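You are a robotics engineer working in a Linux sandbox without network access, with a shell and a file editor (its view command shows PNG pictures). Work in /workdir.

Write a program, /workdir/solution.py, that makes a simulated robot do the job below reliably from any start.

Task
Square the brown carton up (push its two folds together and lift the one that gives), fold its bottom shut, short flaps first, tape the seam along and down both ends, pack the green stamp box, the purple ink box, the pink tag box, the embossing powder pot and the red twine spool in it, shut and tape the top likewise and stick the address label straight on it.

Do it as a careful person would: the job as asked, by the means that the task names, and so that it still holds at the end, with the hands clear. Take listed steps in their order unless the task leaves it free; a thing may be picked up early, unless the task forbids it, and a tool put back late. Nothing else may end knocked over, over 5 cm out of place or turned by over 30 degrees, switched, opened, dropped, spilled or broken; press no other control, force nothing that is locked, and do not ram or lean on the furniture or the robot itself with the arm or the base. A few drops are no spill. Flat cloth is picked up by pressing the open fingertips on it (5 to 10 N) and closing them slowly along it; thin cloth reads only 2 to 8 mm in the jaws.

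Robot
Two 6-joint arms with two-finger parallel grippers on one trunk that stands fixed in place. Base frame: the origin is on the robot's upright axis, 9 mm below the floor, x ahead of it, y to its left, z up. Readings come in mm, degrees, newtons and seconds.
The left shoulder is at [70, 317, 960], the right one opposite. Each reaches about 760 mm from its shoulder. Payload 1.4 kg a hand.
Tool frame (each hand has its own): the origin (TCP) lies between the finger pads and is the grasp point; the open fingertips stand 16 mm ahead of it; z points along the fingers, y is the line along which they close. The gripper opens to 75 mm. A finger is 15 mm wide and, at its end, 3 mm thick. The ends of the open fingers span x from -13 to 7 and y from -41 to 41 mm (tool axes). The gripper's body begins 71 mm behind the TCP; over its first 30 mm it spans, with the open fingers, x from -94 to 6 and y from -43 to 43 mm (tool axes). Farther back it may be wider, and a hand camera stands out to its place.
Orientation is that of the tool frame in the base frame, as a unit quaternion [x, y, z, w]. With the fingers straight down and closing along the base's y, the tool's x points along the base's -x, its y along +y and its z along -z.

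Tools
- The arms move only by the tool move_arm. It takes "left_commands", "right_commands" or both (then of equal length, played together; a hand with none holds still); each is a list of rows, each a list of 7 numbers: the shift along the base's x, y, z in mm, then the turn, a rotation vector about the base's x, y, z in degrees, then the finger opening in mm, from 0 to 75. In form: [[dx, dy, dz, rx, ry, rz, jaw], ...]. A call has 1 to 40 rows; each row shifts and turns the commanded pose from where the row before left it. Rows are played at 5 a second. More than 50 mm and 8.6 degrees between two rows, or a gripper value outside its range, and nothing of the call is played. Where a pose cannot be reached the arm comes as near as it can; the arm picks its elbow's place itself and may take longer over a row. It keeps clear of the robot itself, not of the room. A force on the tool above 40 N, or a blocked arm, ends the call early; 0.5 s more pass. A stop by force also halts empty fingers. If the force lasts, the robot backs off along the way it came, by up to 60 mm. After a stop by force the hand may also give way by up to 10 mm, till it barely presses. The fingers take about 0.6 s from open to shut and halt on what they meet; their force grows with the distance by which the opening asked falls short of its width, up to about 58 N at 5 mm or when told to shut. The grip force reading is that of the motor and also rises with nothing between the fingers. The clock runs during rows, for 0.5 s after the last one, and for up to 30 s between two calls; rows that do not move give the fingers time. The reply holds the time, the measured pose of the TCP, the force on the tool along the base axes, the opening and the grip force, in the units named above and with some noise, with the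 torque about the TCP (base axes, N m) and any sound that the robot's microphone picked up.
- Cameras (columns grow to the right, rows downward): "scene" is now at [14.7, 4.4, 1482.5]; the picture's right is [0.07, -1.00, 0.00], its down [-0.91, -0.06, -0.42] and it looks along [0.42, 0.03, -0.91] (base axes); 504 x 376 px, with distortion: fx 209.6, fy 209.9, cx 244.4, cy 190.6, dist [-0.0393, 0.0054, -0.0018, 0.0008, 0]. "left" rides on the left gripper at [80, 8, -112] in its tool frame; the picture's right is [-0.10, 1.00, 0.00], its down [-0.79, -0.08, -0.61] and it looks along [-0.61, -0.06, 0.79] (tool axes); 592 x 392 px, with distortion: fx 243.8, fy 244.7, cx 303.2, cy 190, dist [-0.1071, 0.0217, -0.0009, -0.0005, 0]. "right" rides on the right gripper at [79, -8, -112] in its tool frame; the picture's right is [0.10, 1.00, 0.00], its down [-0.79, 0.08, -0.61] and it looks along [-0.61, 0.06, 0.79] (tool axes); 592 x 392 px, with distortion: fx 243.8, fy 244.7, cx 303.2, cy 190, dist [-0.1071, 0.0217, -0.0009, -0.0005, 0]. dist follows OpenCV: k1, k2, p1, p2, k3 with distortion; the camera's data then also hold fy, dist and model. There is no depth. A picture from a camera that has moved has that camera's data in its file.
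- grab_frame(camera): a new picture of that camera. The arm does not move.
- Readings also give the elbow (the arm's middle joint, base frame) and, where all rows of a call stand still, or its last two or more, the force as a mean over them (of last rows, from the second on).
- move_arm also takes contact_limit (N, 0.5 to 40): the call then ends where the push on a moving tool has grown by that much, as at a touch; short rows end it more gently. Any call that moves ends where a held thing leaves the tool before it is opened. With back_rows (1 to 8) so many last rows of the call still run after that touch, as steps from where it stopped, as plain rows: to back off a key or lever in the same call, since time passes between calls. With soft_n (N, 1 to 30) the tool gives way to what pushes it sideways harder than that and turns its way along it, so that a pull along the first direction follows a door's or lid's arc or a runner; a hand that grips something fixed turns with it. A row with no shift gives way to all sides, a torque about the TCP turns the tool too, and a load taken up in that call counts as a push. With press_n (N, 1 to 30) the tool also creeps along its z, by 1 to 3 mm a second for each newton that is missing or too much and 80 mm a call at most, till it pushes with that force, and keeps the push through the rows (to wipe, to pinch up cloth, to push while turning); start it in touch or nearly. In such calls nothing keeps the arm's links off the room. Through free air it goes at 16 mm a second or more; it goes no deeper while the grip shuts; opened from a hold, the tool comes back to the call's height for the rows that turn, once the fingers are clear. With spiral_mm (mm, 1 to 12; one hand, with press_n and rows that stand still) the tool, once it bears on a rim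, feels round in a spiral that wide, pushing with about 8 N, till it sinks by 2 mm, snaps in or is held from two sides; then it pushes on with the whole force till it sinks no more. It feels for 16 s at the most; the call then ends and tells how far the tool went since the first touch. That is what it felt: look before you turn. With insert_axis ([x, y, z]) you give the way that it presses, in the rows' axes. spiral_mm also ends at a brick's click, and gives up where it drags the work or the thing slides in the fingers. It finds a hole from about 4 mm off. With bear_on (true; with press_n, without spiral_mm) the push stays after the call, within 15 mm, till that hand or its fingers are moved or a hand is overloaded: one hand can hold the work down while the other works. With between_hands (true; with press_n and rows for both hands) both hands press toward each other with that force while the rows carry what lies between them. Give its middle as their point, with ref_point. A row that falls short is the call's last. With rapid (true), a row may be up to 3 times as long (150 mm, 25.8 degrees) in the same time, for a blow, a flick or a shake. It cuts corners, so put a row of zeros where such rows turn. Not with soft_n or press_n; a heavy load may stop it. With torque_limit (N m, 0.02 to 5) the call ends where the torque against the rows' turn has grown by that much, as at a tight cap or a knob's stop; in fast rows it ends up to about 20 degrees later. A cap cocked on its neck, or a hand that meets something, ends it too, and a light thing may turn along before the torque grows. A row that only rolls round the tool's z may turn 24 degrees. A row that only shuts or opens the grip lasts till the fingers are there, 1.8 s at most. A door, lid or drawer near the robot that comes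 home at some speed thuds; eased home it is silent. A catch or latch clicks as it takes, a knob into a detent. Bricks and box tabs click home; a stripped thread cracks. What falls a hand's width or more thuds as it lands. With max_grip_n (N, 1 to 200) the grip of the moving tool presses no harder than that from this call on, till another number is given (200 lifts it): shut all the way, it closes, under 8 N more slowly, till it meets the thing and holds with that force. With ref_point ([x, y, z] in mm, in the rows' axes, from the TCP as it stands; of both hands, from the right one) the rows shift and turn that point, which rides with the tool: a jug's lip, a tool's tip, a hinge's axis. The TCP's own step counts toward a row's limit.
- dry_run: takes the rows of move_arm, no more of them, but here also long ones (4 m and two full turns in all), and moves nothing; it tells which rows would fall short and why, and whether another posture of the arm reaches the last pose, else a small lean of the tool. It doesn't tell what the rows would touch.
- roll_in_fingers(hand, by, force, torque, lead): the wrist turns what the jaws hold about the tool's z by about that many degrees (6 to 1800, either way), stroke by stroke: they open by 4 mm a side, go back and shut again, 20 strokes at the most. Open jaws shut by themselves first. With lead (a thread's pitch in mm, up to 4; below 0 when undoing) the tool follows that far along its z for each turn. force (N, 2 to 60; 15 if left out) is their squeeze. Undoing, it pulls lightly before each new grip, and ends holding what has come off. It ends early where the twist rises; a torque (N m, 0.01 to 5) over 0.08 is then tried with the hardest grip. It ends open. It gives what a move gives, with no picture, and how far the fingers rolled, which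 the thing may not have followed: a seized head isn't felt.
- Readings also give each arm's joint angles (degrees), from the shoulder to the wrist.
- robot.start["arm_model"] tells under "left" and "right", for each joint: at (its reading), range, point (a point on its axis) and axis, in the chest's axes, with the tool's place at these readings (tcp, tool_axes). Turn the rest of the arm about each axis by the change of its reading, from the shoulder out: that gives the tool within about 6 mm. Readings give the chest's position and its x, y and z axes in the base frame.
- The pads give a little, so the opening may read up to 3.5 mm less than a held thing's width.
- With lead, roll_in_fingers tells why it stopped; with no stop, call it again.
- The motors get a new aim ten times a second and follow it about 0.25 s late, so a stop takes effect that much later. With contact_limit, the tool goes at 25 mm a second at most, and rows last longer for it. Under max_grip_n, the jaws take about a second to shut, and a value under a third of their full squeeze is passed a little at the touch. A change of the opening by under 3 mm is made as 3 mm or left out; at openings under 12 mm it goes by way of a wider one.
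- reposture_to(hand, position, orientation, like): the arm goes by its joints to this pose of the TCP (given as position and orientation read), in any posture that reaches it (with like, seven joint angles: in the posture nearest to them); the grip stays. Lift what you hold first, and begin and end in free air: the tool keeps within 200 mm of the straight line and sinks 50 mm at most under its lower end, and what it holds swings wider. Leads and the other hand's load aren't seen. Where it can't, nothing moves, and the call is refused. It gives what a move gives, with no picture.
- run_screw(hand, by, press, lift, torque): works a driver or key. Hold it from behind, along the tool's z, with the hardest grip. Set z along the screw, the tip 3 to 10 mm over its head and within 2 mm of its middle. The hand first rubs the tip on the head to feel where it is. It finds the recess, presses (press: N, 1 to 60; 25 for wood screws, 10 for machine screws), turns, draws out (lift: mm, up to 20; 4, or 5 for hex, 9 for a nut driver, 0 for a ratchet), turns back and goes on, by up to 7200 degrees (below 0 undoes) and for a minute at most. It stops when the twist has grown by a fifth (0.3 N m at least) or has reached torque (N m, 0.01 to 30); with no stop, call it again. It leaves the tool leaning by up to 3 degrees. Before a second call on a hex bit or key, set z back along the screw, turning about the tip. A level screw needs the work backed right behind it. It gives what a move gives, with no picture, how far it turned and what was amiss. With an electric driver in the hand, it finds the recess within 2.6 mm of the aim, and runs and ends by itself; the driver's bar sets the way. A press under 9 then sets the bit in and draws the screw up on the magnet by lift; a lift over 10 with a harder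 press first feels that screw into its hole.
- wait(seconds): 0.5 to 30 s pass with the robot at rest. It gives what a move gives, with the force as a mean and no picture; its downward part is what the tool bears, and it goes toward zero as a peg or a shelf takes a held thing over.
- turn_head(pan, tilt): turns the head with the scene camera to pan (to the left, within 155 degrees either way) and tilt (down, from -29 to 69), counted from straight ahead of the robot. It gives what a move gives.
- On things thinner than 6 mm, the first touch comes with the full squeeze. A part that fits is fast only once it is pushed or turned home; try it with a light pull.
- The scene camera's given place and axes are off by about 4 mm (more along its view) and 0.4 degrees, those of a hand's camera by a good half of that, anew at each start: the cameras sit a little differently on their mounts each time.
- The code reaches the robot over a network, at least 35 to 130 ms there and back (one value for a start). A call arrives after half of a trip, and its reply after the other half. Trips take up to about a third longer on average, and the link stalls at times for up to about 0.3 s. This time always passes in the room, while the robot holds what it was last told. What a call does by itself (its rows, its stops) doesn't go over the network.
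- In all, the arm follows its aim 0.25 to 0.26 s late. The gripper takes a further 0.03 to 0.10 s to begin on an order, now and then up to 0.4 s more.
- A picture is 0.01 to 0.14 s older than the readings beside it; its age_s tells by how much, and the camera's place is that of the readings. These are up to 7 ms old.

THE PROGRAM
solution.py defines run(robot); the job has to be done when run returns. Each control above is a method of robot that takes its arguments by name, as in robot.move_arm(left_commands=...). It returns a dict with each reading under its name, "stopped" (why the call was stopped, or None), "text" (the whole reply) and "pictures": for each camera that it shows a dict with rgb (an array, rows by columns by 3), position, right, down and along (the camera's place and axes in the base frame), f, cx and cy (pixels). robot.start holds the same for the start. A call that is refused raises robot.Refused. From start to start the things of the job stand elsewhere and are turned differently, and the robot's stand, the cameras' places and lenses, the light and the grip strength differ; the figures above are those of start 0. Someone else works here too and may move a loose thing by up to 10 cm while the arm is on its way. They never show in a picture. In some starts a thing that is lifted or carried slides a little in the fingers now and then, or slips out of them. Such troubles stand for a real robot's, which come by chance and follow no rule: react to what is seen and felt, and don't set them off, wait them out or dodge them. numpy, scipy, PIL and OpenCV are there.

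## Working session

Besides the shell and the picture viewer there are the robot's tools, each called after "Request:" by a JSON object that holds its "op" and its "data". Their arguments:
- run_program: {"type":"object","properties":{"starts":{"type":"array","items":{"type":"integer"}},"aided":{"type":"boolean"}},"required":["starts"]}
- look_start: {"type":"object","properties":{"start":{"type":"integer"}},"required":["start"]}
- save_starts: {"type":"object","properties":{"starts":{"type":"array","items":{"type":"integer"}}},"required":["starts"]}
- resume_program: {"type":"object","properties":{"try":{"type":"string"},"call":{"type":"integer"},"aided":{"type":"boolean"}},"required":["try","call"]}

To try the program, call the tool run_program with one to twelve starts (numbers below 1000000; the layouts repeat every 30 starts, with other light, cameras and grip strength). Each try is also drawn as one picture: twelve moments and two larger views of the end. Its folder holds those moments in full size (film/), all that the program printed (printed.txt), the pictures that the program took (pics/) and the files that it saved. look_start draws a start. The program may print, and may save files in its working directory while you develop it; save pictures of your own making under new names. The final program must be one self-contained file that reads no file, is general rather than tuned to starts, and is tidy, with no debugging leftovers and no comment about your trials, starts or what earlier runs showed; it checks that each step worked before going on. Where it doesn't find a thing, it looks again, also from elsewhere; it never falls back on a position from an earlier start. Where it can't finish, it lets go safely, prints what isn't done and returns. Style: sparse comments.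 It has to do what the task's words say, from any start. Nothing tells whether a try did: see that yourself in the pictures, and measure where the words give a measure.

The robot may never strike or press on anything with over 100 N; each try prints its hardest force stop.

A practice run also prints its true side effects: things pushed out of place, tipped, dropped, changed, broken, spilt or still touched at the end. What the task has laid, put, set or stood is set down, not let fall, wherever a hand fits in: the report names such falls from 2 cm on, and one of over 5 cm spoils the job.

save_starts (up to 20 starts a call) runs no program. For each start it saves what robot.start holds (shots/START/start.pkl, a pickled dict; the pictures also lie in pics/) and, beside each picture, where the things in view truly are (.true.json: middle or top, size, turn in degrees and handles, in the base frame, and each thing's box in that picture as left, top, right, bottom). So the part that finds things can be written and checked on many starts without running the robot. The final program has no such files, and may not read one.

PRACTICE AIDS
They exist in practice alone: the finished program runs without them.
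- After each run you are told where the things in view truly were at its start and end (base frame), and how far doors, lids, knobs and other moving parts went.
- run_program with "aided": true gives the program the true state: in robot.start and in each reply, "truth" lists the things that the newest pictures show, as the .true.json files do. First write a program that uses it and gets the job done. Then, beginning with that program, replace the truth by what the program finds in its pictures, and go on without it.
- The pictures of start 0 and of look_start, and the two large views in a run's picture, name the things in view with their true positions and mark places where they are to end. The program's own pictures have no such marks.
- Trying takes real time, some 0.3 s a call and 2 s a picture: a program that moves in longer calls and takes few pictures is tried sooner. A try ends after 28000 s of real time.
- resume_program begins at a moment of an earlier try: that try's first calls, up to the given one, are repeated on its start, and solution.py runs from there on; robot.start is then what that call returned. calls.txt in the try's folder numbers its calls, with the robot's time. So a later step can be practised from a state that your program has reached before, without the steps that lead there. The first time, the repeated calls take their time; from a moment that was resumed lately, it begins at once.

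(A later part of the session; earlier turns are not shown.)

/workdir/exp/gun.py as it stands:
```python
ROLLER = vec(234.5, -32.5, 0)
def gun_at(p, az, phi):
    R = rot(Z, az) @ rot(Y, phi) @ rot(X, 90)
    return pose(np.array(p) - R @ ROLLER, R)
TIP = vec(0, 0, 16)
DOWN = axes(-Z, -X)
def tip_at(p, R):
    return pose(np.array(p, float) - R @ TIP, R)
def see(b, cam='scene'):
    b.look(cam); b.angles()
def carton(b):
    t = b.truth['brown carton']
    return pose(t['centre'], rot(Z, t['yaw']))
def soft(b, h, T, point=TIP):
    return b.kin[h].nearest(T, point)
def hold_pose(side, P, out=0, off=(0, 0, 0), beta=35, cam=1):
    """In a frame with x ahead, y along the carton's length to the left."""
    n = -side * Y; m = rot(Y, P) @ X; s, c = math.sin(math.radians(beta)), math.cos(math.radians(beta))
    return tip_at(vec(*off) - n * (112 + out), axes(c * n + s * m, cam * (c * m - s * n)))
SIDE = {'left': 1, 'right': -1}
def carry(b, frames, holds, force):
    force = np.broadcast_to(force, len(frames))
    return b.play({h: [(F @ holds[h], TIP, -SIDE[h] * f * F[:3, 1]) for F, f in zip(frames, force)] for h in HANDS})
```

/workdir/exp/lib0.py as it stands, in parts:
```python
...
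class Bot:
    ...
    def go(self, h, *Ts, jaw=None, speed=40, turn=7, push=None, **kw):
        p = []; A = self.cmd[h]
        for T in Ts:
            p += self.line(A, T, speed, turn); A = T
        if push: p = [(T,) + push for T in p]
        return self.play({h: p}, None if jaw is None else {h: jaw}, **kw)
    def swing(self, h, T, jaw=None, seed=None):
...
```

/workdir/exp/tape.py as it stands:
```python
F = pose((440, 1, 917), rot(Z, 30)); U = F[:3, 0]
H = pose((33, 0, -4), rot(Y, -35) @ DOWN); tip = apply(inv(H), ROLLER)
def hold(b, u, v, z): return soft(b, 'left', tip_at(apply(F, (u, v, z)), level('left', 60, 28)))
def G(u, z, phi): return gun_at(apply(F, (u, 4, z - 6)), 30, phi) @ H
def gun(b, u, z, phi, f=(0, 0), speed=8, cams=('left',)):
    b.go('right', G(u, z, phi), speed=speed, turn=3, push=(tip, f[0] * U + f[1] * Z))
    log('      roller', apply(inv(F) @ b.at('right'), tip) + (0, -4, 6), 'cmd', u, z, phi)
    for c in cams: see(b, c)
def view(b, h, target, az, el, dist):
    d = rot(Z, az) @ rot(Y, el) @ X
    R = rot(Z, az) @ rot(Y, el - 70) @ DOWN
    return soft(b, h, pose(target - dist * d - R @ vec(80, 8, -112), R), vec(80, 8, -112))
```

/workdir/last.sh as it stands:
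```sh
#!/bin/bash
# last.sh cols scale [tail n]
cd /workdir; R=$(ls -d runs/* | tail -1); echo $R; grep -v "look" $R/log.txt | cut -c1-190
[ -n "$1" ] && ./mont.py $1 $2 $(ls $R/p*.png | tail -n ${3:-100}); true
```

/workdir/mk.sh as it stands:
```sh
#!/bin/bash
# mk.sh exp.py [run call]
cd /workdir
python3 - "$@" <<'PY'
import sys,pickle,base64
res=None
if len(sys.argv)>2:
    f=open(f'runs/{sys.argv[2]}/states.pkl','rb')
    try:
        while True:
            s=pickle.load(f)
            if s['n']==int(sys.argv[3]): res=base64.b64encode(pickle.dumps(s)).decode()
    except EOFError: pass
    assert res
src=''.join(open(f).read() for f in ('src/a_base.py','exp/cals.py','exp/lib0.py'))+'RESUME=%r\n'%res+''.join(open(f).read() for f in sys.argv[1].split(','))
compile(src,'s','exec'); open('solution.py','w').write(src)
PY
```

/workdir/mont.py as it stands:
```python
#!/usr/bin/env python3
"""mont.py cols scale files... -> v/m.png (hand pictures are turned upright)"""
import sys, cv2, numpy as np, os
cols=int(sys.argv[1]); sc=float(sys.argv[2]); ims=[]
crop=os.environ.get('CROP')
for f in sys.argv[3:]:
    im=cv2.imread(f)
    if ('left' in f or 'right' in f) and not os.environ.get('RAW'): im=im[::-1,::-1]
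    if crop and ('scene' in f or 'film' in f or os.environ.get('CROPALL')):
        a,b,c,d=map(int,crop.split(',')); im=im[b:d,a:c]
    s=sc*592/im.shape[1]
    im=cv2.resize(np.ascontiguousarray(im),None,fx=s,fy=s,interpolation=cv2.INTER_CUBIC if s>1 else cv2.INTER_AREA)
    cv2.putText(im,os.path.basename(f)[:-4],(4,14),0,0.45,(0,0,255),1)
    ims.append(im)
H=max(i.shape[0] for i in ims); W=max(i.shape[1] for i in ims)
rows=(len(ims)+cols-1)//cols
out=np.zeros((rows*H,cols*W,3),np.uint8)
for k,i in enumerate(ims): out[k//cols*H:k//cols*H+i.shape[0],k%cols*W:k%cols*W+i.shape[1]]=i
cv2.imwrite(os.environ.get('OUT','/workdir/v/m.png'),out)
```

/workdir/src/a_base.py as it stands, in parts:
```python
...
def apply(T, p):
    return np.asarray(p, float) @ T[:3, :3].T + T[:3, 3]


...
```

Request:
{"op": "resume_program", "data": {"try": "034_start9", "call": 178, "aided": true}}

```text
start 9: the program ran to its end; ended at 267 s after 25 calls; force stops 0; side effects: tape gun is still touched; picture: runs/035_start9/film.png
truly, at the start (base frame, mm): brown carton middle [471.0, 29.0, 742.0], turned -91.0 degrees; green stamp box middle [448.0, 426.0, 762.0], turned -21.0 degrees; brown carton inside top [426.0, 30.0, 819.0], turned -91.0 degrees; purple ink box middle [417.0, 344.0, 760.0], turned -21.0 degrees; pink tag box middle [385.0, 259.0, 758.0], turned -21.0 degrees; embossing powder pot middle [510.0, 358.0, 766.0], turned -21.0 degrees; red twine spool middle [476.0, 269.0, 767.0], turned -21.0 degrees; address label middle [432.0, -468.0, 816.0], turned -102.0 degrees; red tape gun middle [393.0, -287.0, 770.0], turned -11.0 degrees; label feeder middle [458.0, -474.0, 778.0], turned -102.0 degrees; brown carton right bottom flap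 middle [382.0, -150.0, 745.0], turned to -0.0 degrees (shut 90.0, open 0.0); brown carton back bottom flap middle [379.0, -119.0, 752.0], turned to 0.0 degrees (shut 90.0, open 0.0); order goods board middle [449.0, 327.0, 746.0], turned -21.0 degrees; brown carton back wall middle [468.0, -121.0, 752.0], turned to 178.0 degrees (shut 90.0, open 0.0); brown carton back top flap middle [556.0, -123.0, 752.0], turned to 0.0 degrees (shut 90.0, open 0.0)
truly, at the end (base frame, mm): green stamp box middle [438.0, 445.0, 762.0], turned -17.0 degrees; brown carton inside top [443.0, 6.0, 912.0], turned 30.0 degrees; purple ink box middle [412.0, 361.0, 760.0], turned -17.0 degrees; pink tag box middle [386.0, 275.0, 758.0], turned -17.0 degrees; red twine spool middle [476.0, 290.0, 767.0], turned -17.0 degrees; address label middle [432.0, -468.0, 816.0], turned -102.0 degrees; red tape gun middle [286.0, -81.0, 1104.0], turned 32.0 degrees; brown carton back bottom flap middle [424.0, 40.0, 918.0], turned to 90.1 degrees (shut 90.0, open 0.0); brown carton left bottom flap middle [384.0, -28.0, 914.0], turned to 89.9 degrees (shut 90.0, open 0.0); brown carton back wall middle [405.0, 73.0, 867.0], turned to 90.1 degrees (shut 90.0, open 0.0); brown carton front bottom flap middle [462.0, -27.0, 918.0], turned to 90.2 degrees (shut 90.0, open 0.0); brown carton left wall middle [351.0, -47.0, 867.0], turned to 89.9 degrees (shut 90.0, open 0.0); brown carton back top flap middle [406.0, 72.0, 778.0], turned to 2.1 degrees (shut 90.0, open 0.0); brown carton left top flap middle [351.0, -47.0, 782.0], turned to 1.4 degrees (shut 90.0, open 0.0); order goods board middle [445.0, 347.0, 746.0], turned -17.0 degrees
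truly, parts that move: brown carton right bottom flap turns from 90 (shut) to 0 (open) degrees: -0 at the start, -0 to 89.9 on the way, 89.9 at the end; brown carton back bottom flap turns from 90 (shut) to 0 (open) degrees: 0 at the start, 0 to 90.1 on the way, 90.1 at the end; brown carton back wall turns from 90 (shut) to 0 (open) degrees: 178 at the start, 90.1 to 178 on the way, 90.1 at the end; brown carton back top flap turns from 90 (shut) to 0 (open) degrees: 0 at the start, 0 to 2.3 on the way, 2.1 at the end; brown carton left bottom flap turns from 90 (shut) to 0 (open) degrees: 87 at the start, 87 to 90 on the way, 89.9 at the end; brown carton left wall turns from 90 (shut) to 0 (open) degrees: 89.3 at the start, 89.3 to 89.9 on the way, 89.9 at the end; brown carton front bottom flap turns from 90 (shut) to 0 (open) degrees: 44.2 at the start, 44.2 to 90.3 on the way, 90.2 at the end; brown carton left top flap turns from 90 (shut) to 0 (open) degrees: 1.4 at the start, 1.4 to 1.4 on the way, 1.4 at the end
```

```bash
cd /workdir && ./last.sh 3 1.0
```

```text
runs/035_start9
   EXTRA {'heard': 'rip'}
179 t240 r [426 -1 1097] err [3 -1.6 -1.4] [-0.9 1.4 -0.9] F [2 -0 4] push [0.5 1 -5.1] w 21.9 
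      roller [86.5 -4.8 7.6] cmd 90 12 50
180 t242 l [327 77 963] err [1.4 -1.3 -1.3] [-0.1 -0.3 -0.2] F [-4 -1 -1] push [-1.8 3.8 1.3] w 0.0 
181 t245 l [334 39 1012] err [-0.4 -1.1 -0.8] [-0.1 0.2 0.3] F [-3 4 -3] push [-0.3 0.3 0.5] w 75.0 
       BB=90 BT=2 BW=90 FB=90 FT=0 LB=90 LT=1 LW=89 ([481.0, -61.0, 867.0], 30.0, 90)
   EXTRA {'heard': 'rip, rip'}
183 t248 r [361 -35 1087] err [3 1.8 -1.9] [-0.7 0.1 -0.2] F [4 3 2] push [-0.3 -0.4 -4.1] w 21.9 
      roller [32.2 -2.1 9.3] cmd 30 12 45
       BB=90 BT=2 BW=90 FB=90 FT=0 LB=89 LT=1 LW=89 ([481.0, -61.0, 867.0], 30.0, 90)
   EXTRA {'heard': 'rip'}
185 t250 r [310 -65 1086] err [3.8 1.5 -2.4] [-0.5 -0.2 -0.1] F [2 1 2] push [-0.7 -1 -3.9] w 21.9 
      roller [-26.3 -2.3 9.4] cmd -30 12 45
       BB=90 BT=2 BW=90 FB=90 FT=0 LB=89 LT=1 LW=89 ([481.0, -61.0, 867.0], 30.0, 90)
   EXTRA {'heard': 'rip, rip'}
187 t252 r [254 -98 1086] err [3.8 1 -2.3] [-0.2 -0.4 -0.2] F [3 0 2] push [-1.1 -1.8 -3.4] w 21.9 
      roller [-90.6 -2.5 10.2] cmd -95 12 45
       BB=90 BT=2 BW=90 FB=90 FT=0 LB=89 LT=1 LW=89 ([481.0, -61.0, 867.0], 30.0, 90)
189 t254 r [206 -126 1080] err [2.4 -0.1 -5.3] [-1.8 0.5 0.1] F [2 1 -3] push [-0.8 -0.6 1.8] w 21.9 
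      roller [-136.7 -4.6 11.6] cmd -135 20 40
       BB=90 BT=2 BW=90 FB=90 FT=0 LB=89 LT=1 LW=89 ([481.0, -61.0, 867.0], 30.0, 90)
191 t257 r [189 -135 1005] err [0.9 0.2 -3.5] [-1.7 0.7 -0.1] F [1 -1 -2] push [-1.1 -1.2 2.2] w 21.9 
      roller [-142.6 -3.2 -52 ] cmd -140 -45 35
       BB=90 BT=2 BW=90 FB=90 FT=0 LB=89 LT=1 LW=89 ([481.0, -61.0, 867.0], 30.0, 90)
193 t258 r [206 -126 1002] err [0.5 -1.1 -5.8] [-1.3 0.4 -0.4] F [-1 -2 -4] push [-0.6 -0.2 1 ] w 21.9 
      roller [-122.7 -4.6 -53.2] cmd -120 -45 35
       BB=90 BT=2 BW=90 FB=90 FT=0 LB=89 LT=1 LW=89 ([481.0, -61.0, 867.0], 30.0, 90)
195 t261 r [253 -99 1045] err [1.4 -0.1 -4.4] [-0.7 -0.1 -0.3] F [-3 -1 -6] push [-0.8 -1.4 2 ] w 21.9 
      roller [-123.6 -3.5 -49.7] cmd -124 -45 55
       BB=90 BT=2 BW=90 FB=90 FT=0 LB=89 LT=1 LW=89 ([481.0, -61.0, 867.0], 30.0, 90)
197 t263 r [287 -80 1062] err [1.2 -1 -4 ] [-0.7 -0.2 -0.2] F [-4 -0 -6] push [-0.4 -0.2 1 ] w 21.9 
      roller [-135.3 -4.2 -49.1] cmd -135 -45 70
       BB=90 BT=2 BW=90 FB=90 FT=0 LB=89 LT=1 LW=89 ([481.0, -61.0, 867.0], 30.0, 90)
199 t264 r [262 -94 1063] err [2.4 0.1 -3.6] [-0.6 0.1 0.3] F [8 -0 -2] push [-0 -0.5 1.3] w 21.9 
      roller [-164 -2.5 -48.8] cmd -165 -45 70
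       BB=90 BT=2 BW=90 FB=90 FT=0 LB=89 LT=1 LW=89 ([481.0, -61.0, 867.0], 30.0, 90)
201 t267 r [245 -104 1136] err [2.7 0.5 -8.7] [-1.5 0.7 -0 ] F [1 0 -4] push [-0.9 -2.2 3.7] w 21.9 
      roller [-136.8 -3.7 39.3] cmd -135 50 55
       BB=90 BT=2 BW=90 FB=90 FT=0 LB=89 LT=1 LW=89 ([481.0, -61.0, 867.0], 30.0, 90)
       BB=90 BT=2 BW=90 FB=90 FT=0 LB=89 LT=1 LW=89 ([481.0, -61.0, 867.0], 30.0, 90)
```

View /workdir/v/m.png

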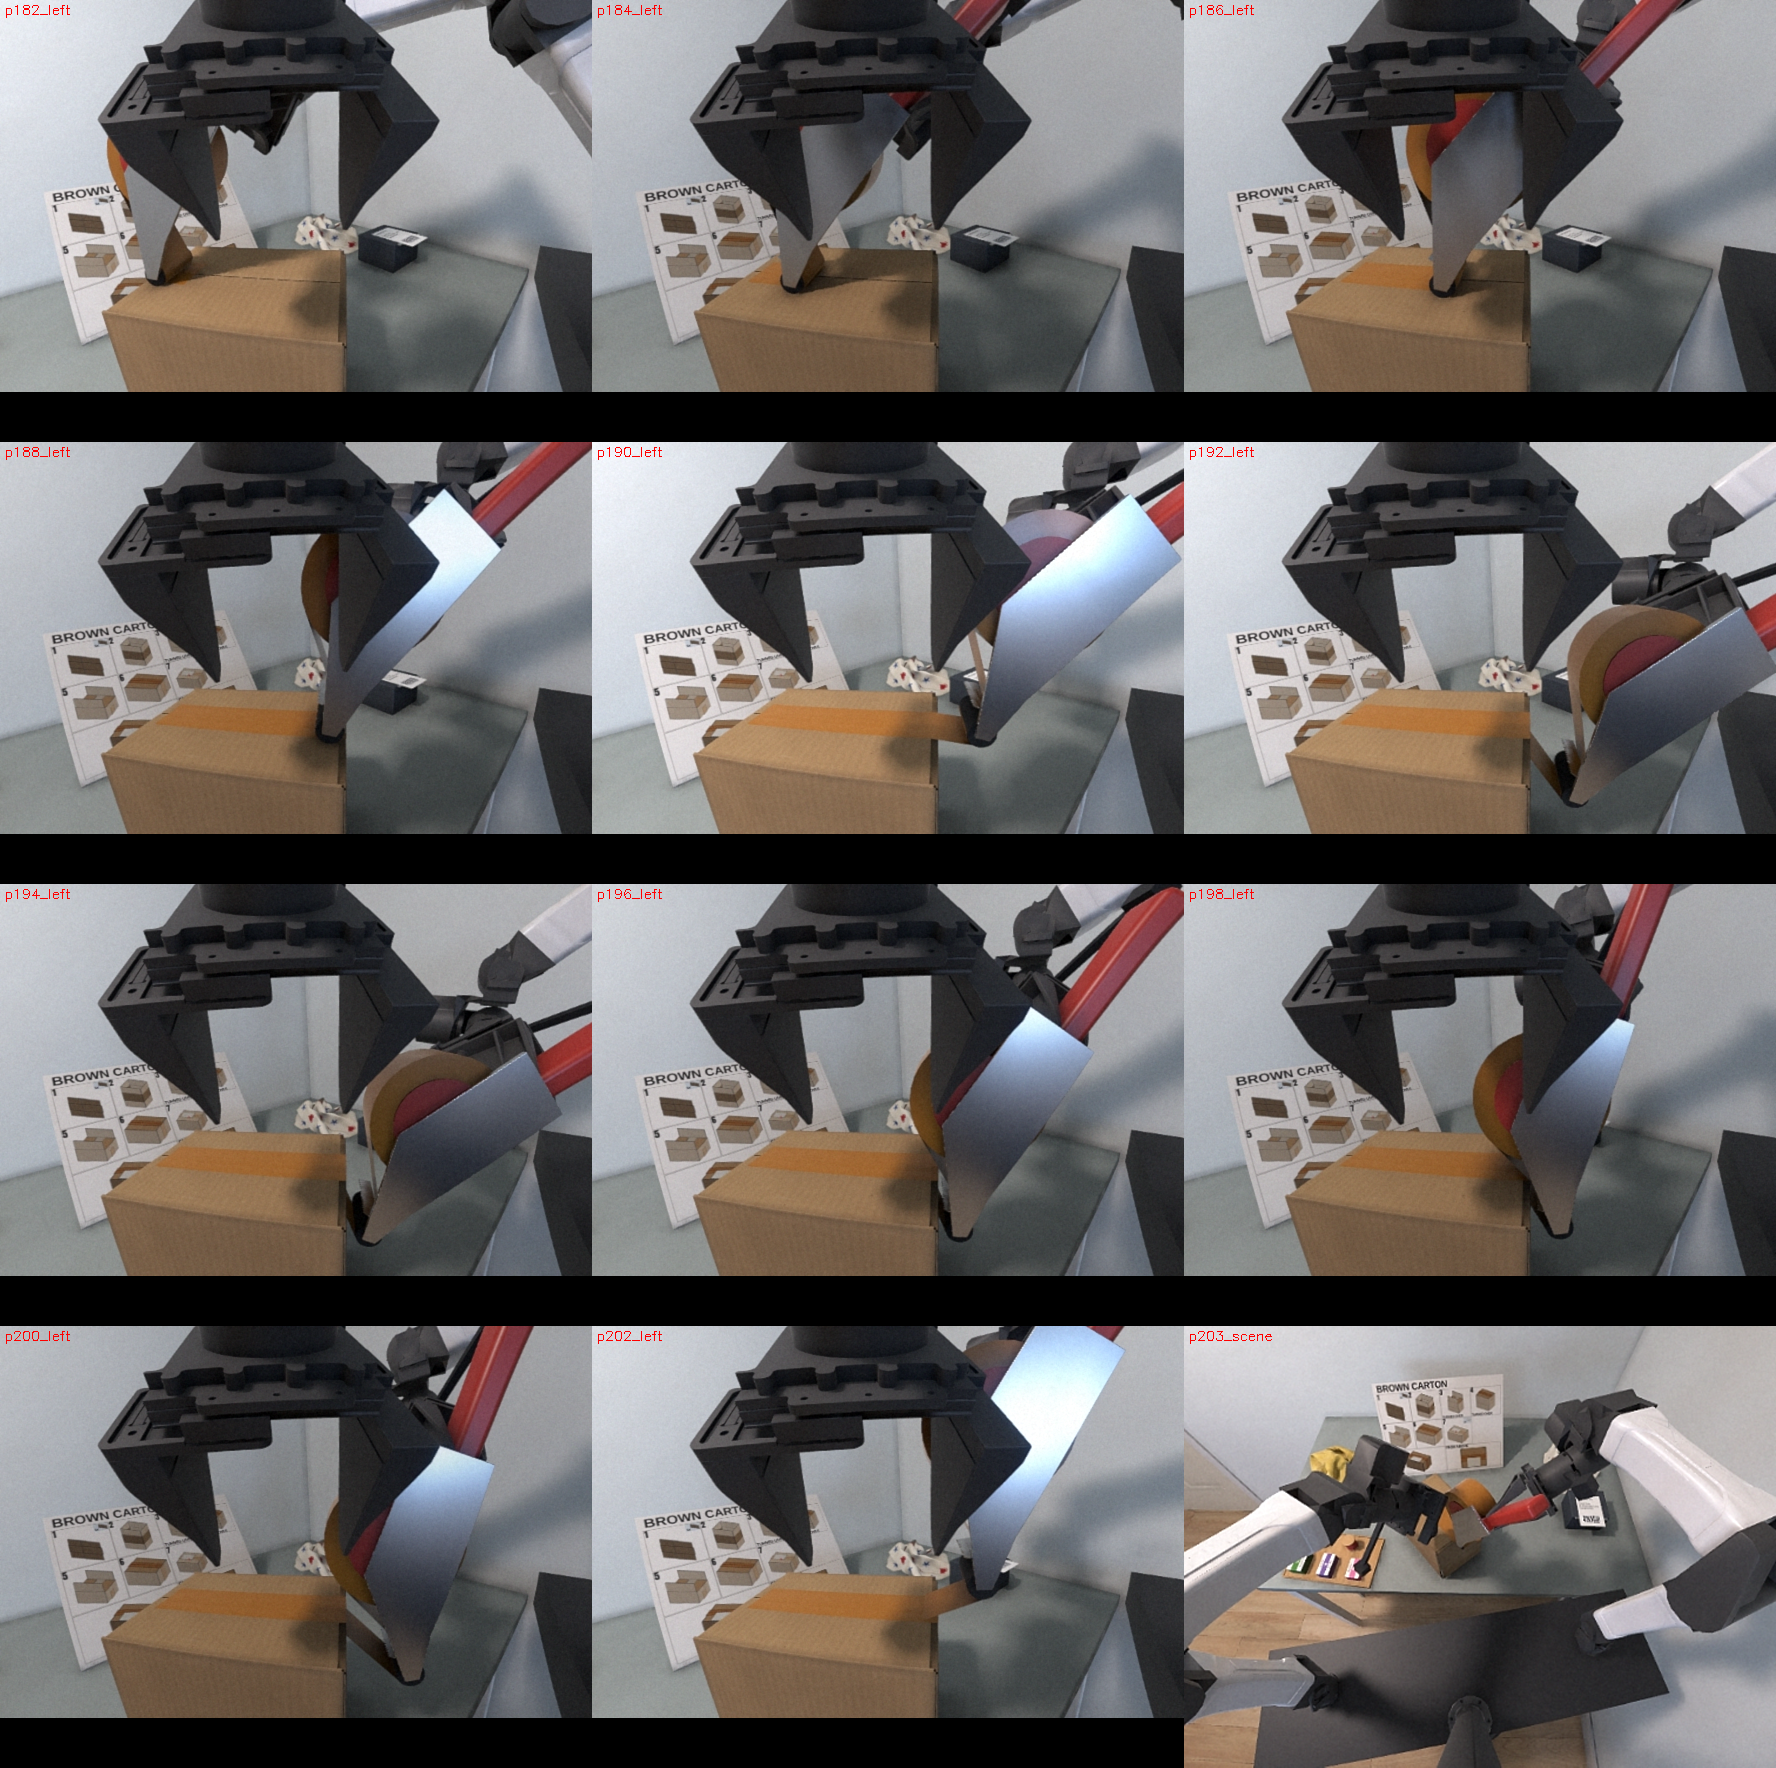

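```bash
cd /workdir
cat > exp/e29.py <<'E'
def run(robot):
    b = Bot(robot, 9)
    b.swing('left', view(b, 'left', apply(F, (-110, 0, -20)), -20, 15, 230), jaw=75); see(b, 'left')
    gun(b, -120, -10, 35, cams=())
    gun(b, -114, -10, 35, speed=2)
    gun(b, -111, -30, 35, speed=3)
    gun(b, -108, -45, 35, speed=3)
    gun(b, -108, -45, 45)
    gun(b, -108, -45, 55)
    gun(b, -108, -45, 65)
    gun(b, -160, -45, 50)
    gun(b, -135, 70, 55)
    gun(b, -100, 130, 45)
    gun(b, 0, 160, 35)
    gun(b, 120, 160, 35, cams=('left', 'scene'))
E
./mk.sh exp/gun.py,exp/steps.py,exp/tape.py,exp/e29.py 035_start9 194 && OMP_NUM_THREADS=1 python3 fake.py 9
```

```text
UNREACHABLE right [ 242.1 -104.  1164.7] [10.7 -7.7 96.2 84.8 27.  51.8] 1.480318251305789 0
```

Request:
{"op": "resume_program", "data": {"try": "035_start9", "call": 194, "aided": true}}

```text
start 9: the program ran to its end; ended at 287 s after 25 calls; force stops 0; side effects: tape gun is still touched; picture: runs/036_start9/film.png
truly, at the start (base frame, mm): brown carton middle [471.0, 29.0, 742.0], turned -91.0 degrees; green stamp box middle [448.0, 426.0, 762.0], turned -21.0 degrees; brown carton inside top [426.0, 30.0, 819.0], turned -91.0 degrees; purple ink box middle [417.0, 344.0, 760.0], turned -21.0 degrees; pink tag box middle [385.0, 259.0, 758.0], turned -21.0 degrees; embossing powder pot middle [510.0, 358.0, 766.0], turned -21.0 degrees; red twine spool middle [476.0, 269.0, 767.0], turned -21.0 degrees; address label middle [432.0, -468.0, 816.0], turned -102.0 degrees; red tape gun middle [393.0, -287.0, 770.0], turned -11.0 degrees; label feeder middle [458.0, -474.0, 778.0], turned -102.0 degrees; brown carton right bottom flap middle [382.0, -150.0, 745.0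], turned to -0.0 degrees (shut 90.0, open 0.0); brown carton back bottom flap middle [379.0, -119.0, 752.0], turned to 0.0 degrees (shut 90.0, open 0.0); order goods board middle [449.0, 327.0, 746.0], turned -21.0 degrees; brown carton back wall middle [468.0, -121.0, 752.0], turned to 178.0 degrees (shut 90.0, open 0.0); brown carton back top flap middle [556.0, -123.0, 752.0], turned to 0.0 degrees (shut 90.0, open 0.0)
truly, at the end (base frame, mm): brown carton middle [495.0, -53.0, 867.0], turned 30.0 degrees; green stamp box middle [438.0, 445.0, 762.0], turned -17.0 degrees; brown carton inside top [456.0, 13.0, 912.0], turned 30.0 degrees; purple ink box middle [412.0, 361.0, 760.0], turned -17.0 degrees; pink tag box middle [386.0, 275.0, 758.0], turned -17.0 degrees; embossing powder pot middle [504.0, 381.0, 766.0], turned -17.0 degrees; red twine spool middle [476.0, 290.0, 767.0], turned -17.0 degrees; address label middle [432.0, -468.0, 816.0], turned -102.0 degrees; red tape gun middle [462.0, 23.0, 1194.0], turned 31.0 degrees; brown carton left wall middle [364.0, -40.0, 867.0], turned to 89.8 degrees (shut 90.0, open 0.0); brown carton left bottom flap middle [397.0, -21.0, 914.0], turned to 89.9 degrees (shut 90.0, open 0.0); brown carton back bottom flap middle [437.0, 47.0, 918.0], turned to 90.1 degrees (shut 90.0, open 0.0); brown carton left top flap middle [365.0, -40.0, 782.0], turned to 1.4 degrees (shut 90.0, open 0.0); brown carton front bottom flap middle [476.0, -20.0, 918.0], turned to 90.2 degrees (shut 90.0, open 0.0); brown carton back wall middle [418.0, 80.0, 867.0], turned to 90.2 degrees (shut 90.0, open 0.0); brown carton right bottom flap middle [516.0, 48.0, 914.0], turned to 89.9 degrees (shut 90.0, open 0.0)
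truly, parts that move: brown carton right bottom flap turns from 90 (shut) to 0 (open) degrees: -0 at the start, -0 to 90 on the way, 89.9 at the end; brown carton back bottom flap turns from 90 (shut) to 0 (open) degrees: 0 at the start, 0 to 90.1 on the way, 90.1 at the end; brown carton back wall turns from 90 (shut) to 0 (open) degrees: 178 at the start, 90.1 to 178 on the way, 90.2 at the end; brown carton back top flap turns from 90 (shut) to 0 (open) degrees: 0 at the start, 0 to 2.3 on the way, 1.4 at the end; brown carton left bottom flap turns from 90 (shut) to 0 (open) degrees: 89.9 at the start, 89.9 to 90 on the way, 89.9 at the end; brown carton left wall turns from 90 (shut) to 0 (open) degrees: 89.9 at the start, 89.8 to 89.9 on the way, 89.8 at the end; brown carton front bottom flap turns from 90 (shut) to 0 (open) degrees: 90.2 at the start, 90.2 to 90.3 on the way, 90.2 at the end; brown carton left top flap turns from 90 (shut) to 0 (open) degrees: 1.4 at the start, 1.4 to 1.4 on the way, 1.4 at the end
UNREACHABLE right [ 242.1 -104.  1164.7] [10.7 -7.7 96.2 84.8 27.  51.8] 1.480318251305789 0
```

```bash
cd /workdir && ./last.sh 4 0.8 | sed 's/BB=.*LW=[0-9]*//'
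```

```text
runs/036_start9
195 t260 l [269 -15 955] err [6.4 17.8 -2.4] [4.2 -1.2 1.7] F [1 2 4] push [-0.5 -3.1 -0.6] w 74.9 
        ([481.0, -61.0, 867.0], 30.0, 90)
197 t262 r [210 -131 1021] err [4.9 -5.3 -22 ] [-5.1 1.7 -1.8] F [1 -2 -9] push [-3.1 -1.7 5.2] w 21.9 
      roller [-129.1 -20.6 -41.4] cmd -120 -10 35
198 t263 r [213 -129 1022] err [2.1 -6.4 -20.8] [-5.3 2 -2.1] F [-1 -4 -8] push [-1 2.1 2.1] w 21.9 
      roller [-127.1 -21.2 -40.9] cmd -114 -10 35
        RB=89 ([481.0, -61.0, 867.0], 30.0, 90)
200 t265 r [217 -125 1013] err [4.2 -4 -9.8] [-3.5 0.3 -1.3] F [-3 1 -5] push [0.5 4.3 -1 ] w 21.9 
      roller [-114.6 -16.2 -44.3] cmd -111 -30 35
        ([481.0, -61.0, 867.0], 30.0, 90)
202 t267 r [220 -122 1000] err [4.3 -2.5 -7.7] [-2.9 0.5 -1.4] F [1 -3 -2] push [-0.4 2.2 0.3] w 21.9 
      roller [-110.4 -13.7 -57 ] cmd -108 -45 35
        ([486.0, -58.0, 867.0], 30.0, 90)
204 t269 r [238 -113 1013] err [-0.9 -6.8 -18.5] [-3.9 0.8 -1.3] F [-4 -6 -7] push [-1 1 2] w 21.9 
      roller [-120.3 -16.8 -68.4] cmd -108 -45 45
        RB=89 ([486.0, -58.0, 867.0], 30.0, 90)
206 t270 r [268 -96 1035] err [2.5 -5.8 -14.4] [-3.7 -0.6 -0.8] F [-7 -2 -8] push [-1.1 1.4 1.6] w 21.9 
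      roller [-113.3 -18.7 -60.8] cmd -108 -45 55
        ([490.0, -56.0, 867.0], 30.0, 90)
208 t272 r [294 -76 1057] err [0 -1.9 -5.8] [-1.3 0.1 -0.3] F [-3 -0 -5] push [-0.4 0.2 1 ] w 21.9 
      roller [-111.5 -5.8 -51.3] cmd -108 -45 65
        ([495.0, -53.0, 867.0], 30.0, 90)
210 t275 r [222 -127 1032] err [14.7 -3.1 -9.2] [-2.6 -1.7 -1.8] F [7 -1 -3] push [-2.9 -0.9 3.5] w 21.9 
      roller [-148.5 -23 -53.3] cmd -160 -45 50
        ([495.0, -53.0, 867.0], 30.0, 90)
UNREACHABLE right [242.1 -104 1164.7] [10.7 -7.7 96.2 84.8 27 51.8] 1.480318251305789 0
      roller [-148.5 -23 -53.3] cmd -135 70 55
        ([495.0, -53.0, 867.0], 30.0, 90)
   EXTRA {'heard': 'snap'}
213 t280 r [248 -103 1200] err [2.3 -0.8 -6.8] [-2.3 0.2 -0.6] F [-2 0 -8] push [-0.6 0.8 1 ] w 21.9 
      roller [-102.2 -8.7 120.8] cmd -100 130 45
        RB=89 ([495.0, -53.0, 867.0], 30.0, 90)
215 t283 r [312 -66 1206] err [2.8 -0.9 -6.9] [-1.6 0.9 -0.9] F [-8 1 -10] push [-0.1 0.5 0.8] w 21.9 
      roller [-2.2 -6.9 149.1] cmd 0 160 35
        RB=89 ([495.0, -53.0, 867.0], 30.0, 90)
217 t287 r [416 -6 1208] err [3.2 -1 -4.9] [-0.9 0.8 -0.8] F [-12 -0 -12] push [-0.1 0.4 0.5] w 21.9 
      roller [119.4 -5.5 152.2] cmd 120 160 35
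        RB=89 ([495.0, -53.0, 867.0], 30.0, 90)
        RB=89 ([495.0, -53.0, 867.0], 30.0, 90)
```

View /workdir/v/m.png

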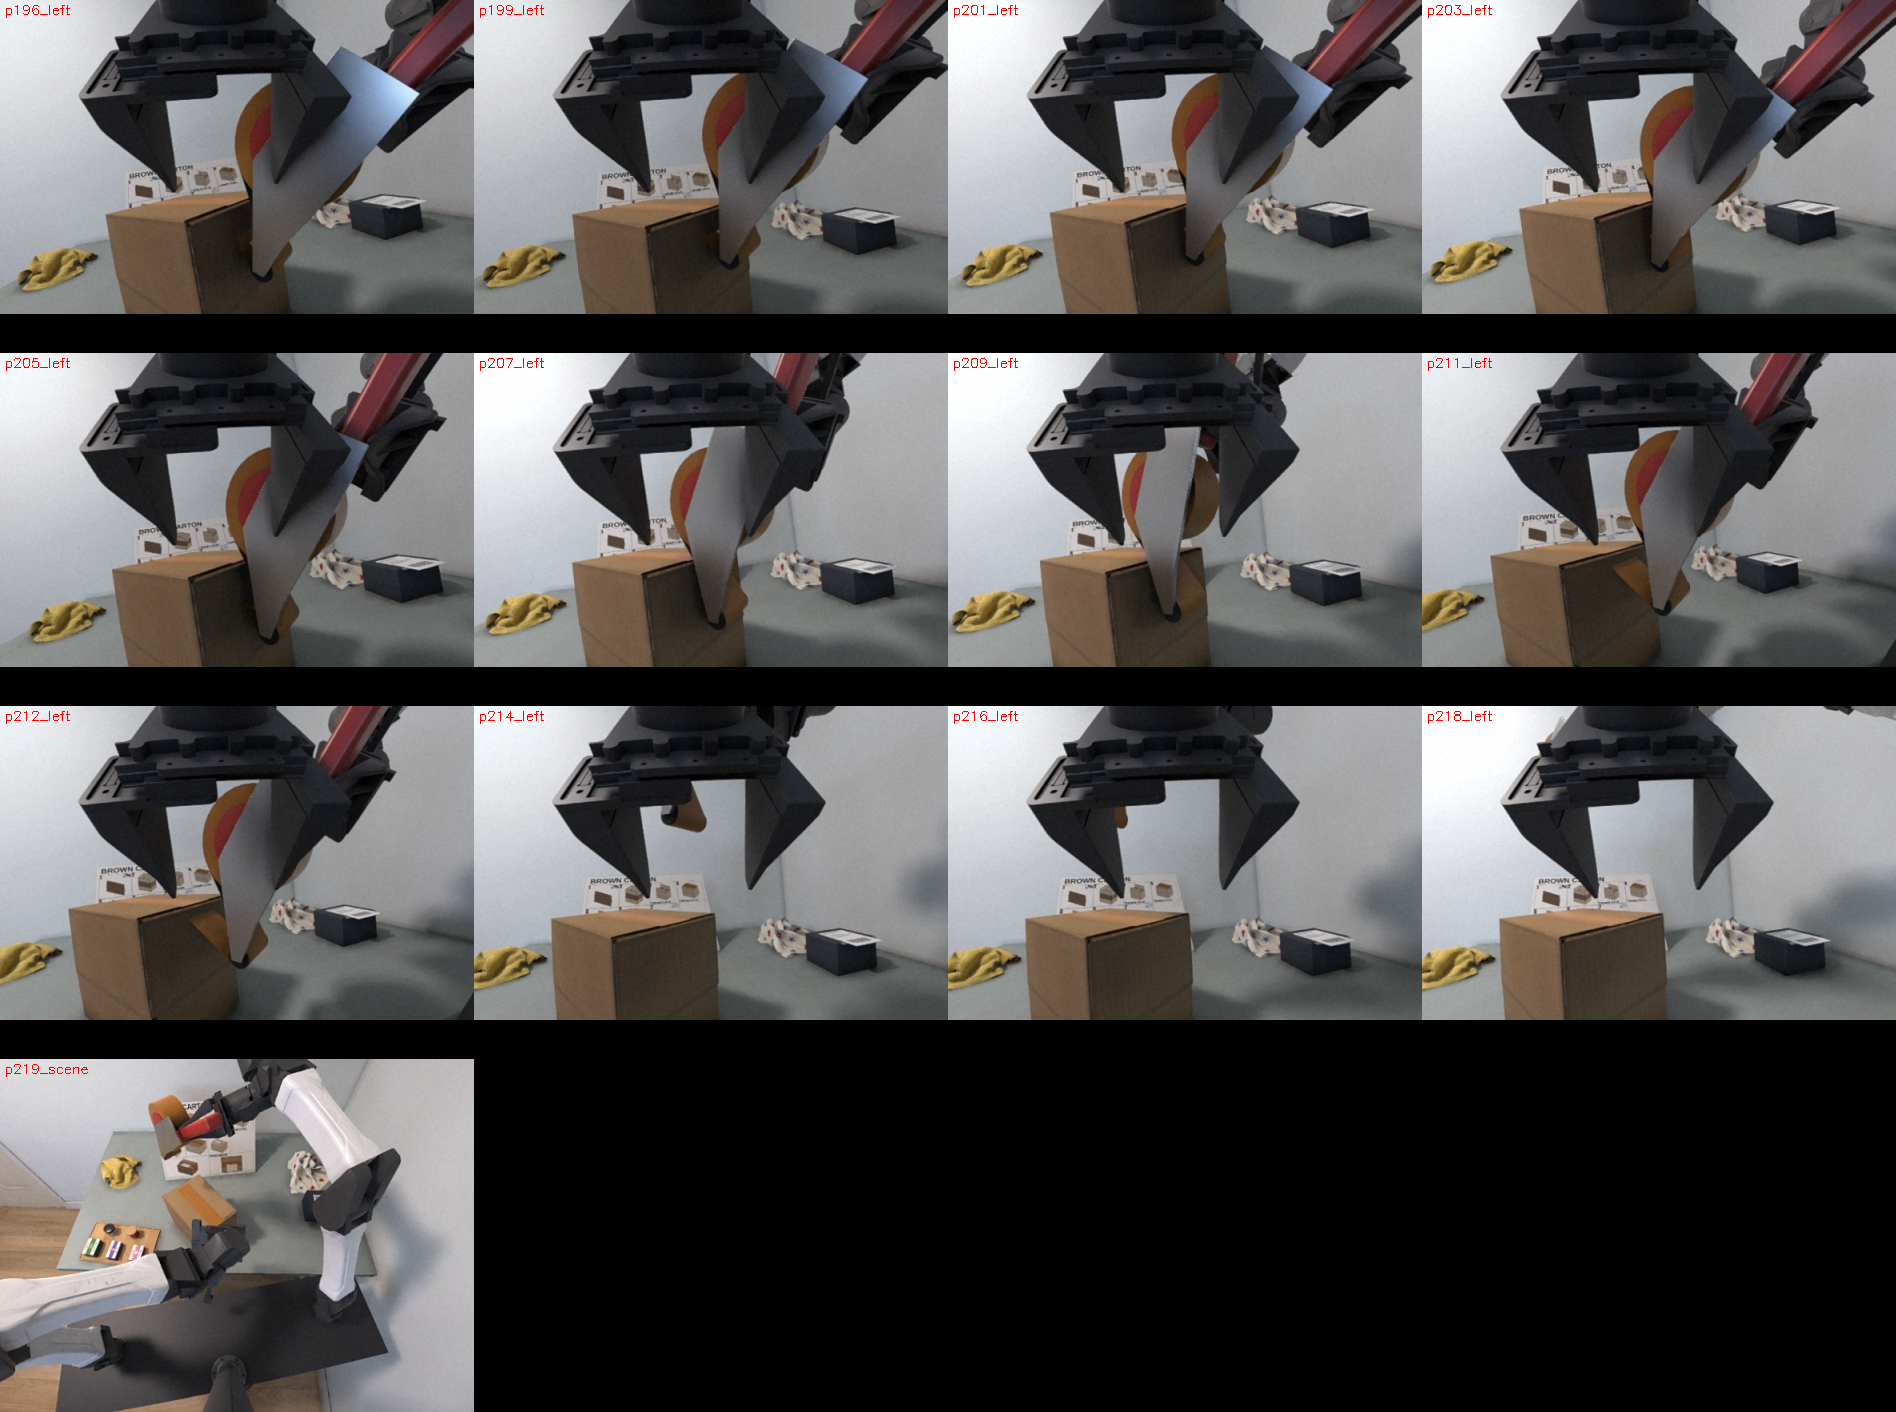

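```bash
cd /workdir
cat > exp/e30.py <<'E'
def run(robot):
    b = Bot(robot, 9)
    b.swing('left', hold(b, 70, 20, 80), jaw=0); b.go('left', hold(b, 70, 20, 4), speed=20); b.go('left', hold(b, 70, 20, 3), push=(TIP, -10 * Z))
    gun(b, -122, -4, 35, cams=())
    for f in (0.5, 1, 1.5, 2, 3, 4): gun(b, -120, -4, 35, (f, 0), cams=())
    for z in (-12, -20, -28, -36, -44, -52, -60, -68): gun(b, -120, z, 35, (4, 0), cams=())
    gun(b, -120, -45, 35, (4, 0), cams=('scene',))
    for phi in (40, 45, 50, 55, 60, 65): gun(b, -120, -45, phi, (4, 0), cams=())
    gun(b, -160, -45, 60, cams=('scene',))
    b.go('left', hold(b, 70, 20, 40), hold(b, 0, 150, 60))
    b.swing('left', view(b, 'left', apply(F, (-110, 0, -20)), -25, 15, 270), jaw=75); see(b, 'left')
    gun(b, -135, 20, 50)
    gun(b, -120, 50, 50)
    gun(b, -110, 80, 45)
    gun(b, -100, 110, 45)
    gun(b, -100, 130, 45)
E
./mk.sh exp/gun.py,exp/steps.py,exp/tape.py,exp/e30.py 035_start9 194 && OMP_NUM_THREADS=1 python3 fake.py 9
```

```text
(no output)
```

Request:
{"op": "resume_program", "data": {"try": "035_start9", "call": 194, "aided": true}}

```text
start 9: the program ran to its end; ended at 299 s after 41 calls; force stops 0; side effects: tape gun is still touched; picture: runs/037_start9/film.png
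truly, at the start (base frame, mm): brown carton middle [471.0, 29.0, 742.0], turned -91.0 degrees; green stamp box middle [448.0, 426.0, 762.0], turned -21.0 degrees; brown carton inside top [426.0, 30.0, 819.0], turned -91.0 degrees; purple ink box middle [417.0, 344.0, 760.0], turned -21.0 degrees; pink tag box middle [385.0, 259.0, 758.0], turned -21.0 degrees; embossing powder pot middle [510.0, 358.0, 766.0], turned -21.0 degrees; red twine spool middle [476.0, 269.0, 767.0], turned -21.0 degrees; address label middle [432.0, -468.0, 816.0], turned -102.0 degrees; red tape gun middle [393.0, -287.0, 770.0], turned -11.0 degrees; label feeder middle [458.0, -474.0, 778.0], turned -102.0 degrees; brown carton right bottom flap middle [382.0, -150.0, 745.0], turned to -0.0 degrees (shut 90.0, open 0.0); brown carton back bottom flap middle [379.0, -119.0, 752.0], turned to 0.0 degrees (shut 90.0, open 0.0); order goods board middle [449.0, 327.0, 746.0], turned -21.0 degrees; brown carton back wall middle [468.0, -121.0, 752.0], turned to 178.0 degrees (shut 90.0, open 0.0); brown carton back top flap middle [556.0, -123.0, 752.0], turned to 0.0 degrees (shut 90.0, open 0.0)
truly, at the end (base frame, mm): green stamp box middle [438.0, 445.0, 762.0], turned -17.0 degrees; brown carton inside top [449.0, 9.0, 912.0], turned 32.0 degrees; purple ink box middle [412.0, 361.0, 760.0], turned -17.0 degrees; pink tag box middle [386.0, 275.0, 758.0], turned -17.0 degrees; embossing powder pot middle [504.0, 381.0, 766.0], turned -17.0 degrees; red twine spool middle [476.0, 290.0, 767.0], turned -17.0 degrees; address label middle [432.0, -468.0, 816.0], turned -102.0 degrees; red tape gun middle [294.0, -79.0, 1176.0], turned 32.0 degrees; brown carton left wall middle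 [358.0, -46.0, 867.0], turned to 89.9 degrees (shut 90.0, open 0.0); brown carton left bottom flap middle [391.0, -27.0, 914.0], turned to 89.8 degrees (shut 90.0, open 0.0); brown carton back bottom flap middle [429.0, 42.0, 918.0], turned to 90.1 degrees (shut 90.0, open 0.0); brown carton back wall middle [409.0, 75.0, 867.0], turned to 90.1 degrees (shut 90.0, open 0.0); brown carton left top flap middle [359.0, -46.0, 782.0], turned to 1.4 degrees (shut 90.0, open 0.0); brown carton front bottom flap middle [469.0, -23.0, 918.0], turned to 90.1 degrees (shut 90.0, open 0.0); brown carton back top flap middle [410.0, 74.0, 778.0], turned to 2.0 degrees (shut 90.0, open 0.0); brown carton front top flap middle [489.0, -56.0, 778.0], turned to 0.0 degrees (shut 90.0, open 0.0)
truly, parts that move: brown carton right bottom flap turns from 90 (shut) to 0 (open) degrees: -0 at the start, -0 to -0 on the way, -0 at the end; brown carton back bottom flap turns from 90 (shut) to 0 (open) degrees: 0 at the start, 0 to 90.1 on the way, 90.1 at the end; brown carton back wall turns from 90 (shut) to 0 (open) degrees: 178 at the start, 90.1 to 178 on the way, 90.1 at the end; brown carton back top flap turns from 90 (shut) to 0 (open) degrees: 0 at the start, 0 to 2.6 on the way, 2 at the end; brown carton left bottom flap turns from 90 (shut) to 0 (open) degrees: 89.9 at the start, 89.8 to 89.9 on the way, 89.8 at the end; brown carton front bottom flap turns from 90 (shut) to 0 (open) degrees: 90.2 at the start, 90.1 to 90.2 on the way, 90.1 at the end; brown carton left wall turns from 90 (shut) to 0 (open) degrees: 89.9 at the start, 89.8 to 89.9 on the way, 89.9 at the end; brown carton left top flap turns from 90 (shut) to 0 (open) degrees: 1.4 at the start, 1.4 to 1.4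 on the way, 1.4 at the end
```

```bash
cd /workdir && ./last.sh 4 0.7 | sed 's/BB=.*LW=[0-9]*//'
```

```text
runs/037_start9
195 t262 l [482 64 1004] err [-1.2 -1.3 -0.5] [0.3 0.1 -0.4] F [3 0 1] push [0.3 -0 0.6] w 0.0 
196 t263 l [484 64 930] err [0.6 -1.2 1.7] [0.4 -0.1 -0.3] F [0 -1 1] push [0.4 -0.2 0.5] w 0.0 
197 t264 l [481 65 925] err [-2.3 -0.7 -2.3] [1.1 0.6 0.1] F [4 -1 1] push [0 -0.3 -8.6] w 0.0 
198 t265 r [205 -127 1042] err [1.1 -1 -7.6] [-1.5 0.5 -0.1] F [-0 1 -5] push [-1.2 -1.3 1.9] w 21.9 
      roller [-124.4 -4.3 -14.3] cmd -122 -4 35
199 t266 r [207 -127 1043] err [2.2 -1.2 -5.9] [-1.4 -0.2 -0.1] F [-1 1 -5] push [-0.3 0.1 0.9] w 21.9 
      roller [-120.2 -5.7 -11.2] cmd -120 -4 35
200 t267 r [209 -126 1044] err [3.4 -1 -5.2] [-1.3 -0.8 -0.1] F [-1 -1 -4] push [-0.1 0.4 0.8] w 21.9 
      roller [-117.5 -6.6 -9 ] cmd -120 -4 35
201 t268 r [210 -127 1044] err [5.1 -1.3 -5.3] [-1.3 -1.6 -0.1] F [2 -1 -3] push [-0.1 0.3 0.8] w 21.9 
      roller [-114.3 -8.6 -7 ] cmd -120 -4 35
202 t268 r [211 -126 1044] err [5.8 -1.1 -5.2] [-1.3 -1.4 -0.3] F [0 -2 -4] push [-0.1 0.1 1.3] w 21.9 
      roller [-114.2 -9.1 -7.7] cmd -120 -4 35
203 t269 r [211 -127 1044] err [5.8 -1.6 -5.6] [-1.2 -1.8 -0.1] F [-1 -1 -5] push [1.1 1.1 0.7] w 21.9 
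      roller [-113.4 -9.2 -6.8] cmd -120 -4 35
204 t270 r [211 -126 1044] err [5.7 -0.8 -5.3] [-1.1 -2.1 -0.1] F [3 -5 -1] push [1.4 0.7 1.4] w 21.9 
      roller [-112.4 -8.9 -5.9] cmd -120 -4 35
205 t271 r [211 -127 1038] err [5.7 -2 -2.8] [-1.2 -2.4 -0 ] F [-4 1 -4] push [3.1 4.3 -1.2] w 21.9 
      roller [-112.4 -10.2 -10.7] cmd -120 -12 35
206 t272 r [210 -127 1030] err [5.1 -1.6 -3.3] [-1.2 -2.5 -0.1] F [-1 -2 -2] push [2.8 3.5 -0.6] w 21.9 
      roller [-112.6 -9.8 -19 ] cmd -120 -20 35
207 t272 r [210 -126 1022] err [5.1 -0.8 -3.4] [-1.1 -2.2 -0.1] F [2 -5 -2] push [2 2.1 0.5] w 21.9 
      roller [-112.7 -8.6 -27.6] cmd -120 -28 35
208 t273 r [211 -127 1014] err [5.5 -1.3 -2.8] [-1.2 -2.1 -0.2] F [-2 -1 -3] push [2.6 3 -0.2] w 21.9 
      roller [-112.8 -9.4 -35.3] cmd -120 -36 35
209 t274 r [211 -126 1007] err [5.5 -0.9 -2.6] [-1.2 -2.1 -0.2] F [-2 -1 -1] push [2.2 2.2 0.4] w 21.9 
      roller [-112.6 -9.1 -43.1] cmd -120 -44 35
210 t275 r [211 -126 998] err [5.4 -0.9 -3.2] [-1.2 -2.1 -0.2] F [-1 -2 -2] push [1.8 1.4 0.9] w 21.9 
      roller [-112.8 -9 -51.8] cmd -120 -52 35
211 t276 r [211 -126 989] err [5.4 -0.6 -3.8] [-1.2 -2 -0.3] F [4 -6 -3] push [1.3 0.7 1.5] w 21.9 
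      roller [-112.8 -9 -60.6] cmd -120 -60 35
212 t276 r [211 -126 982] err [6 -0.8 -3 ] [-1.1 -1.7 -0.4] F [-1 -2 -3] push [1.9 1.6 0.9] w 21.9 
      roller [-113.1 -9.1 -68.4] cmd -120 -68 35
213 t278 r [211 -126 1001] err [6.2 -1.2 -6.8] [-1.1 -2.1 -0.5] F [-3 1 -7] push [0.1 -1.4 2.8] w 21.9 
      roller [-112.2 -10.2 -48.3] cmd -120 -45 35
       
215 t279 r [221 -121 1016] err [4.5 -2.1 -4.7] [-0.8 -2.5 -0.2] F [-6 -1 -6] push [2.2 2.2 0 ] w 21.9 
      roller [-112.5 -9.4 -45.3] cmd -120 -45 40
216 t280 r [233 -113 1026] err [4.7 -0.8 -5 ] [-0.4 -2 -0.2] F [-6 -2 -5] push [1.3 -0.2 2.1] w 21.9 
      roller [-112 -7.5 -46.6] cmd -120 -45 45
   EXTRA {'heard': 'snap'}
217 t281 r [247 -105 1036] err [5.1 -1.1 -4.9] [-0.6 -2.2 -0 ] F [-5 -1 -6] push [1.9 0.9 1.4] w 21.9 
      roller [-111.3 -8.6 -46.7] cmd -120 -45 50
218 t282 r [259 -98 1045] err [4.3 -1.1 -5 ] [-0.4 -2.7 -0.1] F [-7 -3 -7] push [1.8 0.8 1.5] w 21.9 
      roller [-110.1 -8.4 -46.4] cmd -120 -45 55
219 t284 r [272 -90 1053] err [3.2 -1.7 -4 ] [-0.2 -2.1 0 ] F [-6 -1 -4] push [2.3 1.6 0.6] w 21.9 
      roller [-112.4 -7.1 -46.6] cmd -120 -45 60
220 t285 r [287 -82 1060] err [3.6 -2.6 -2.7] [-0.3 -1.3 -0.4] F [-11 -1 -8] push [2.9 2.4 -0.2] w 21.9 
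      roller [-114.9 -7.5 -46.6] cmd -120 -45 65
221 t287 r [238 -110 1051] err [3.8 -1.3 -5.4] [-1.6 0.2 0.4] F [3 1 -3] push [-0.2 0.3 1 ] w 21.9 
      roller [-160.5 -6.9 -51.4] cmd -160 -45 60
       
223 t289 l [361 143 986] err [3.4 0 1.8] [0.1 -0.2 0 ] F [5 -2 1] push [-0.3 0.4 0.4] w 0.0 
224 t292 l [231 -10 968] err [1.6 -0.7 -0.1] [0.1 -0 0.3] F [0 -1 1] push [-0.7 0.4 0.8] w 74.9 
       
226 t294 r [231 -112 1099] err [2.2 -0.5 -7.5] [-1.6 0.9 -0.3] F [-0 1 -6] push [-1 -1.8 3.1] w 21.9 
      roller [-138.2 -4.7 9.7] cmd -135 20 50
       
228 t295 r [243 -105 1131] err [1.9 -0.9 -5.6] [-1.3 -0 -0.3] F [-3 -0 -6] push [-0.6 -0 1 ] w 21.9 
      roller [-120.8 -5.7 43.4] cmd -120 50 50
       
230 t297 r [240 -107 1148] err [2.9 -0.6 -8.6] [-1.5 0.8 -0.1] F [-2 2 -8] push [-0.9 -1.6 2.4] w 21.9 
      roller [-112.1 -4.8 68.4] cmd -110 80 45
       
232 t298 r [248 -104 1180] err [2.1 -1.7 -6.6] [-1.3 0.1 -0.3] F [-6 -0 -9] push [-0.5 0 0.8] w 21.9 
      roller [-101.4 -6.4 101.9] cmd -100 110 45
       
234 t299 r [249 -104 1200] err [3.1 -2.1 -6.3] [-1.3 0.3 -0.4] F [-2 2 -6] push [-0.3 0.2 0.7] w 21.9 
      roller [-101 -7.1 122 ] cmd -100 130 45
       
```

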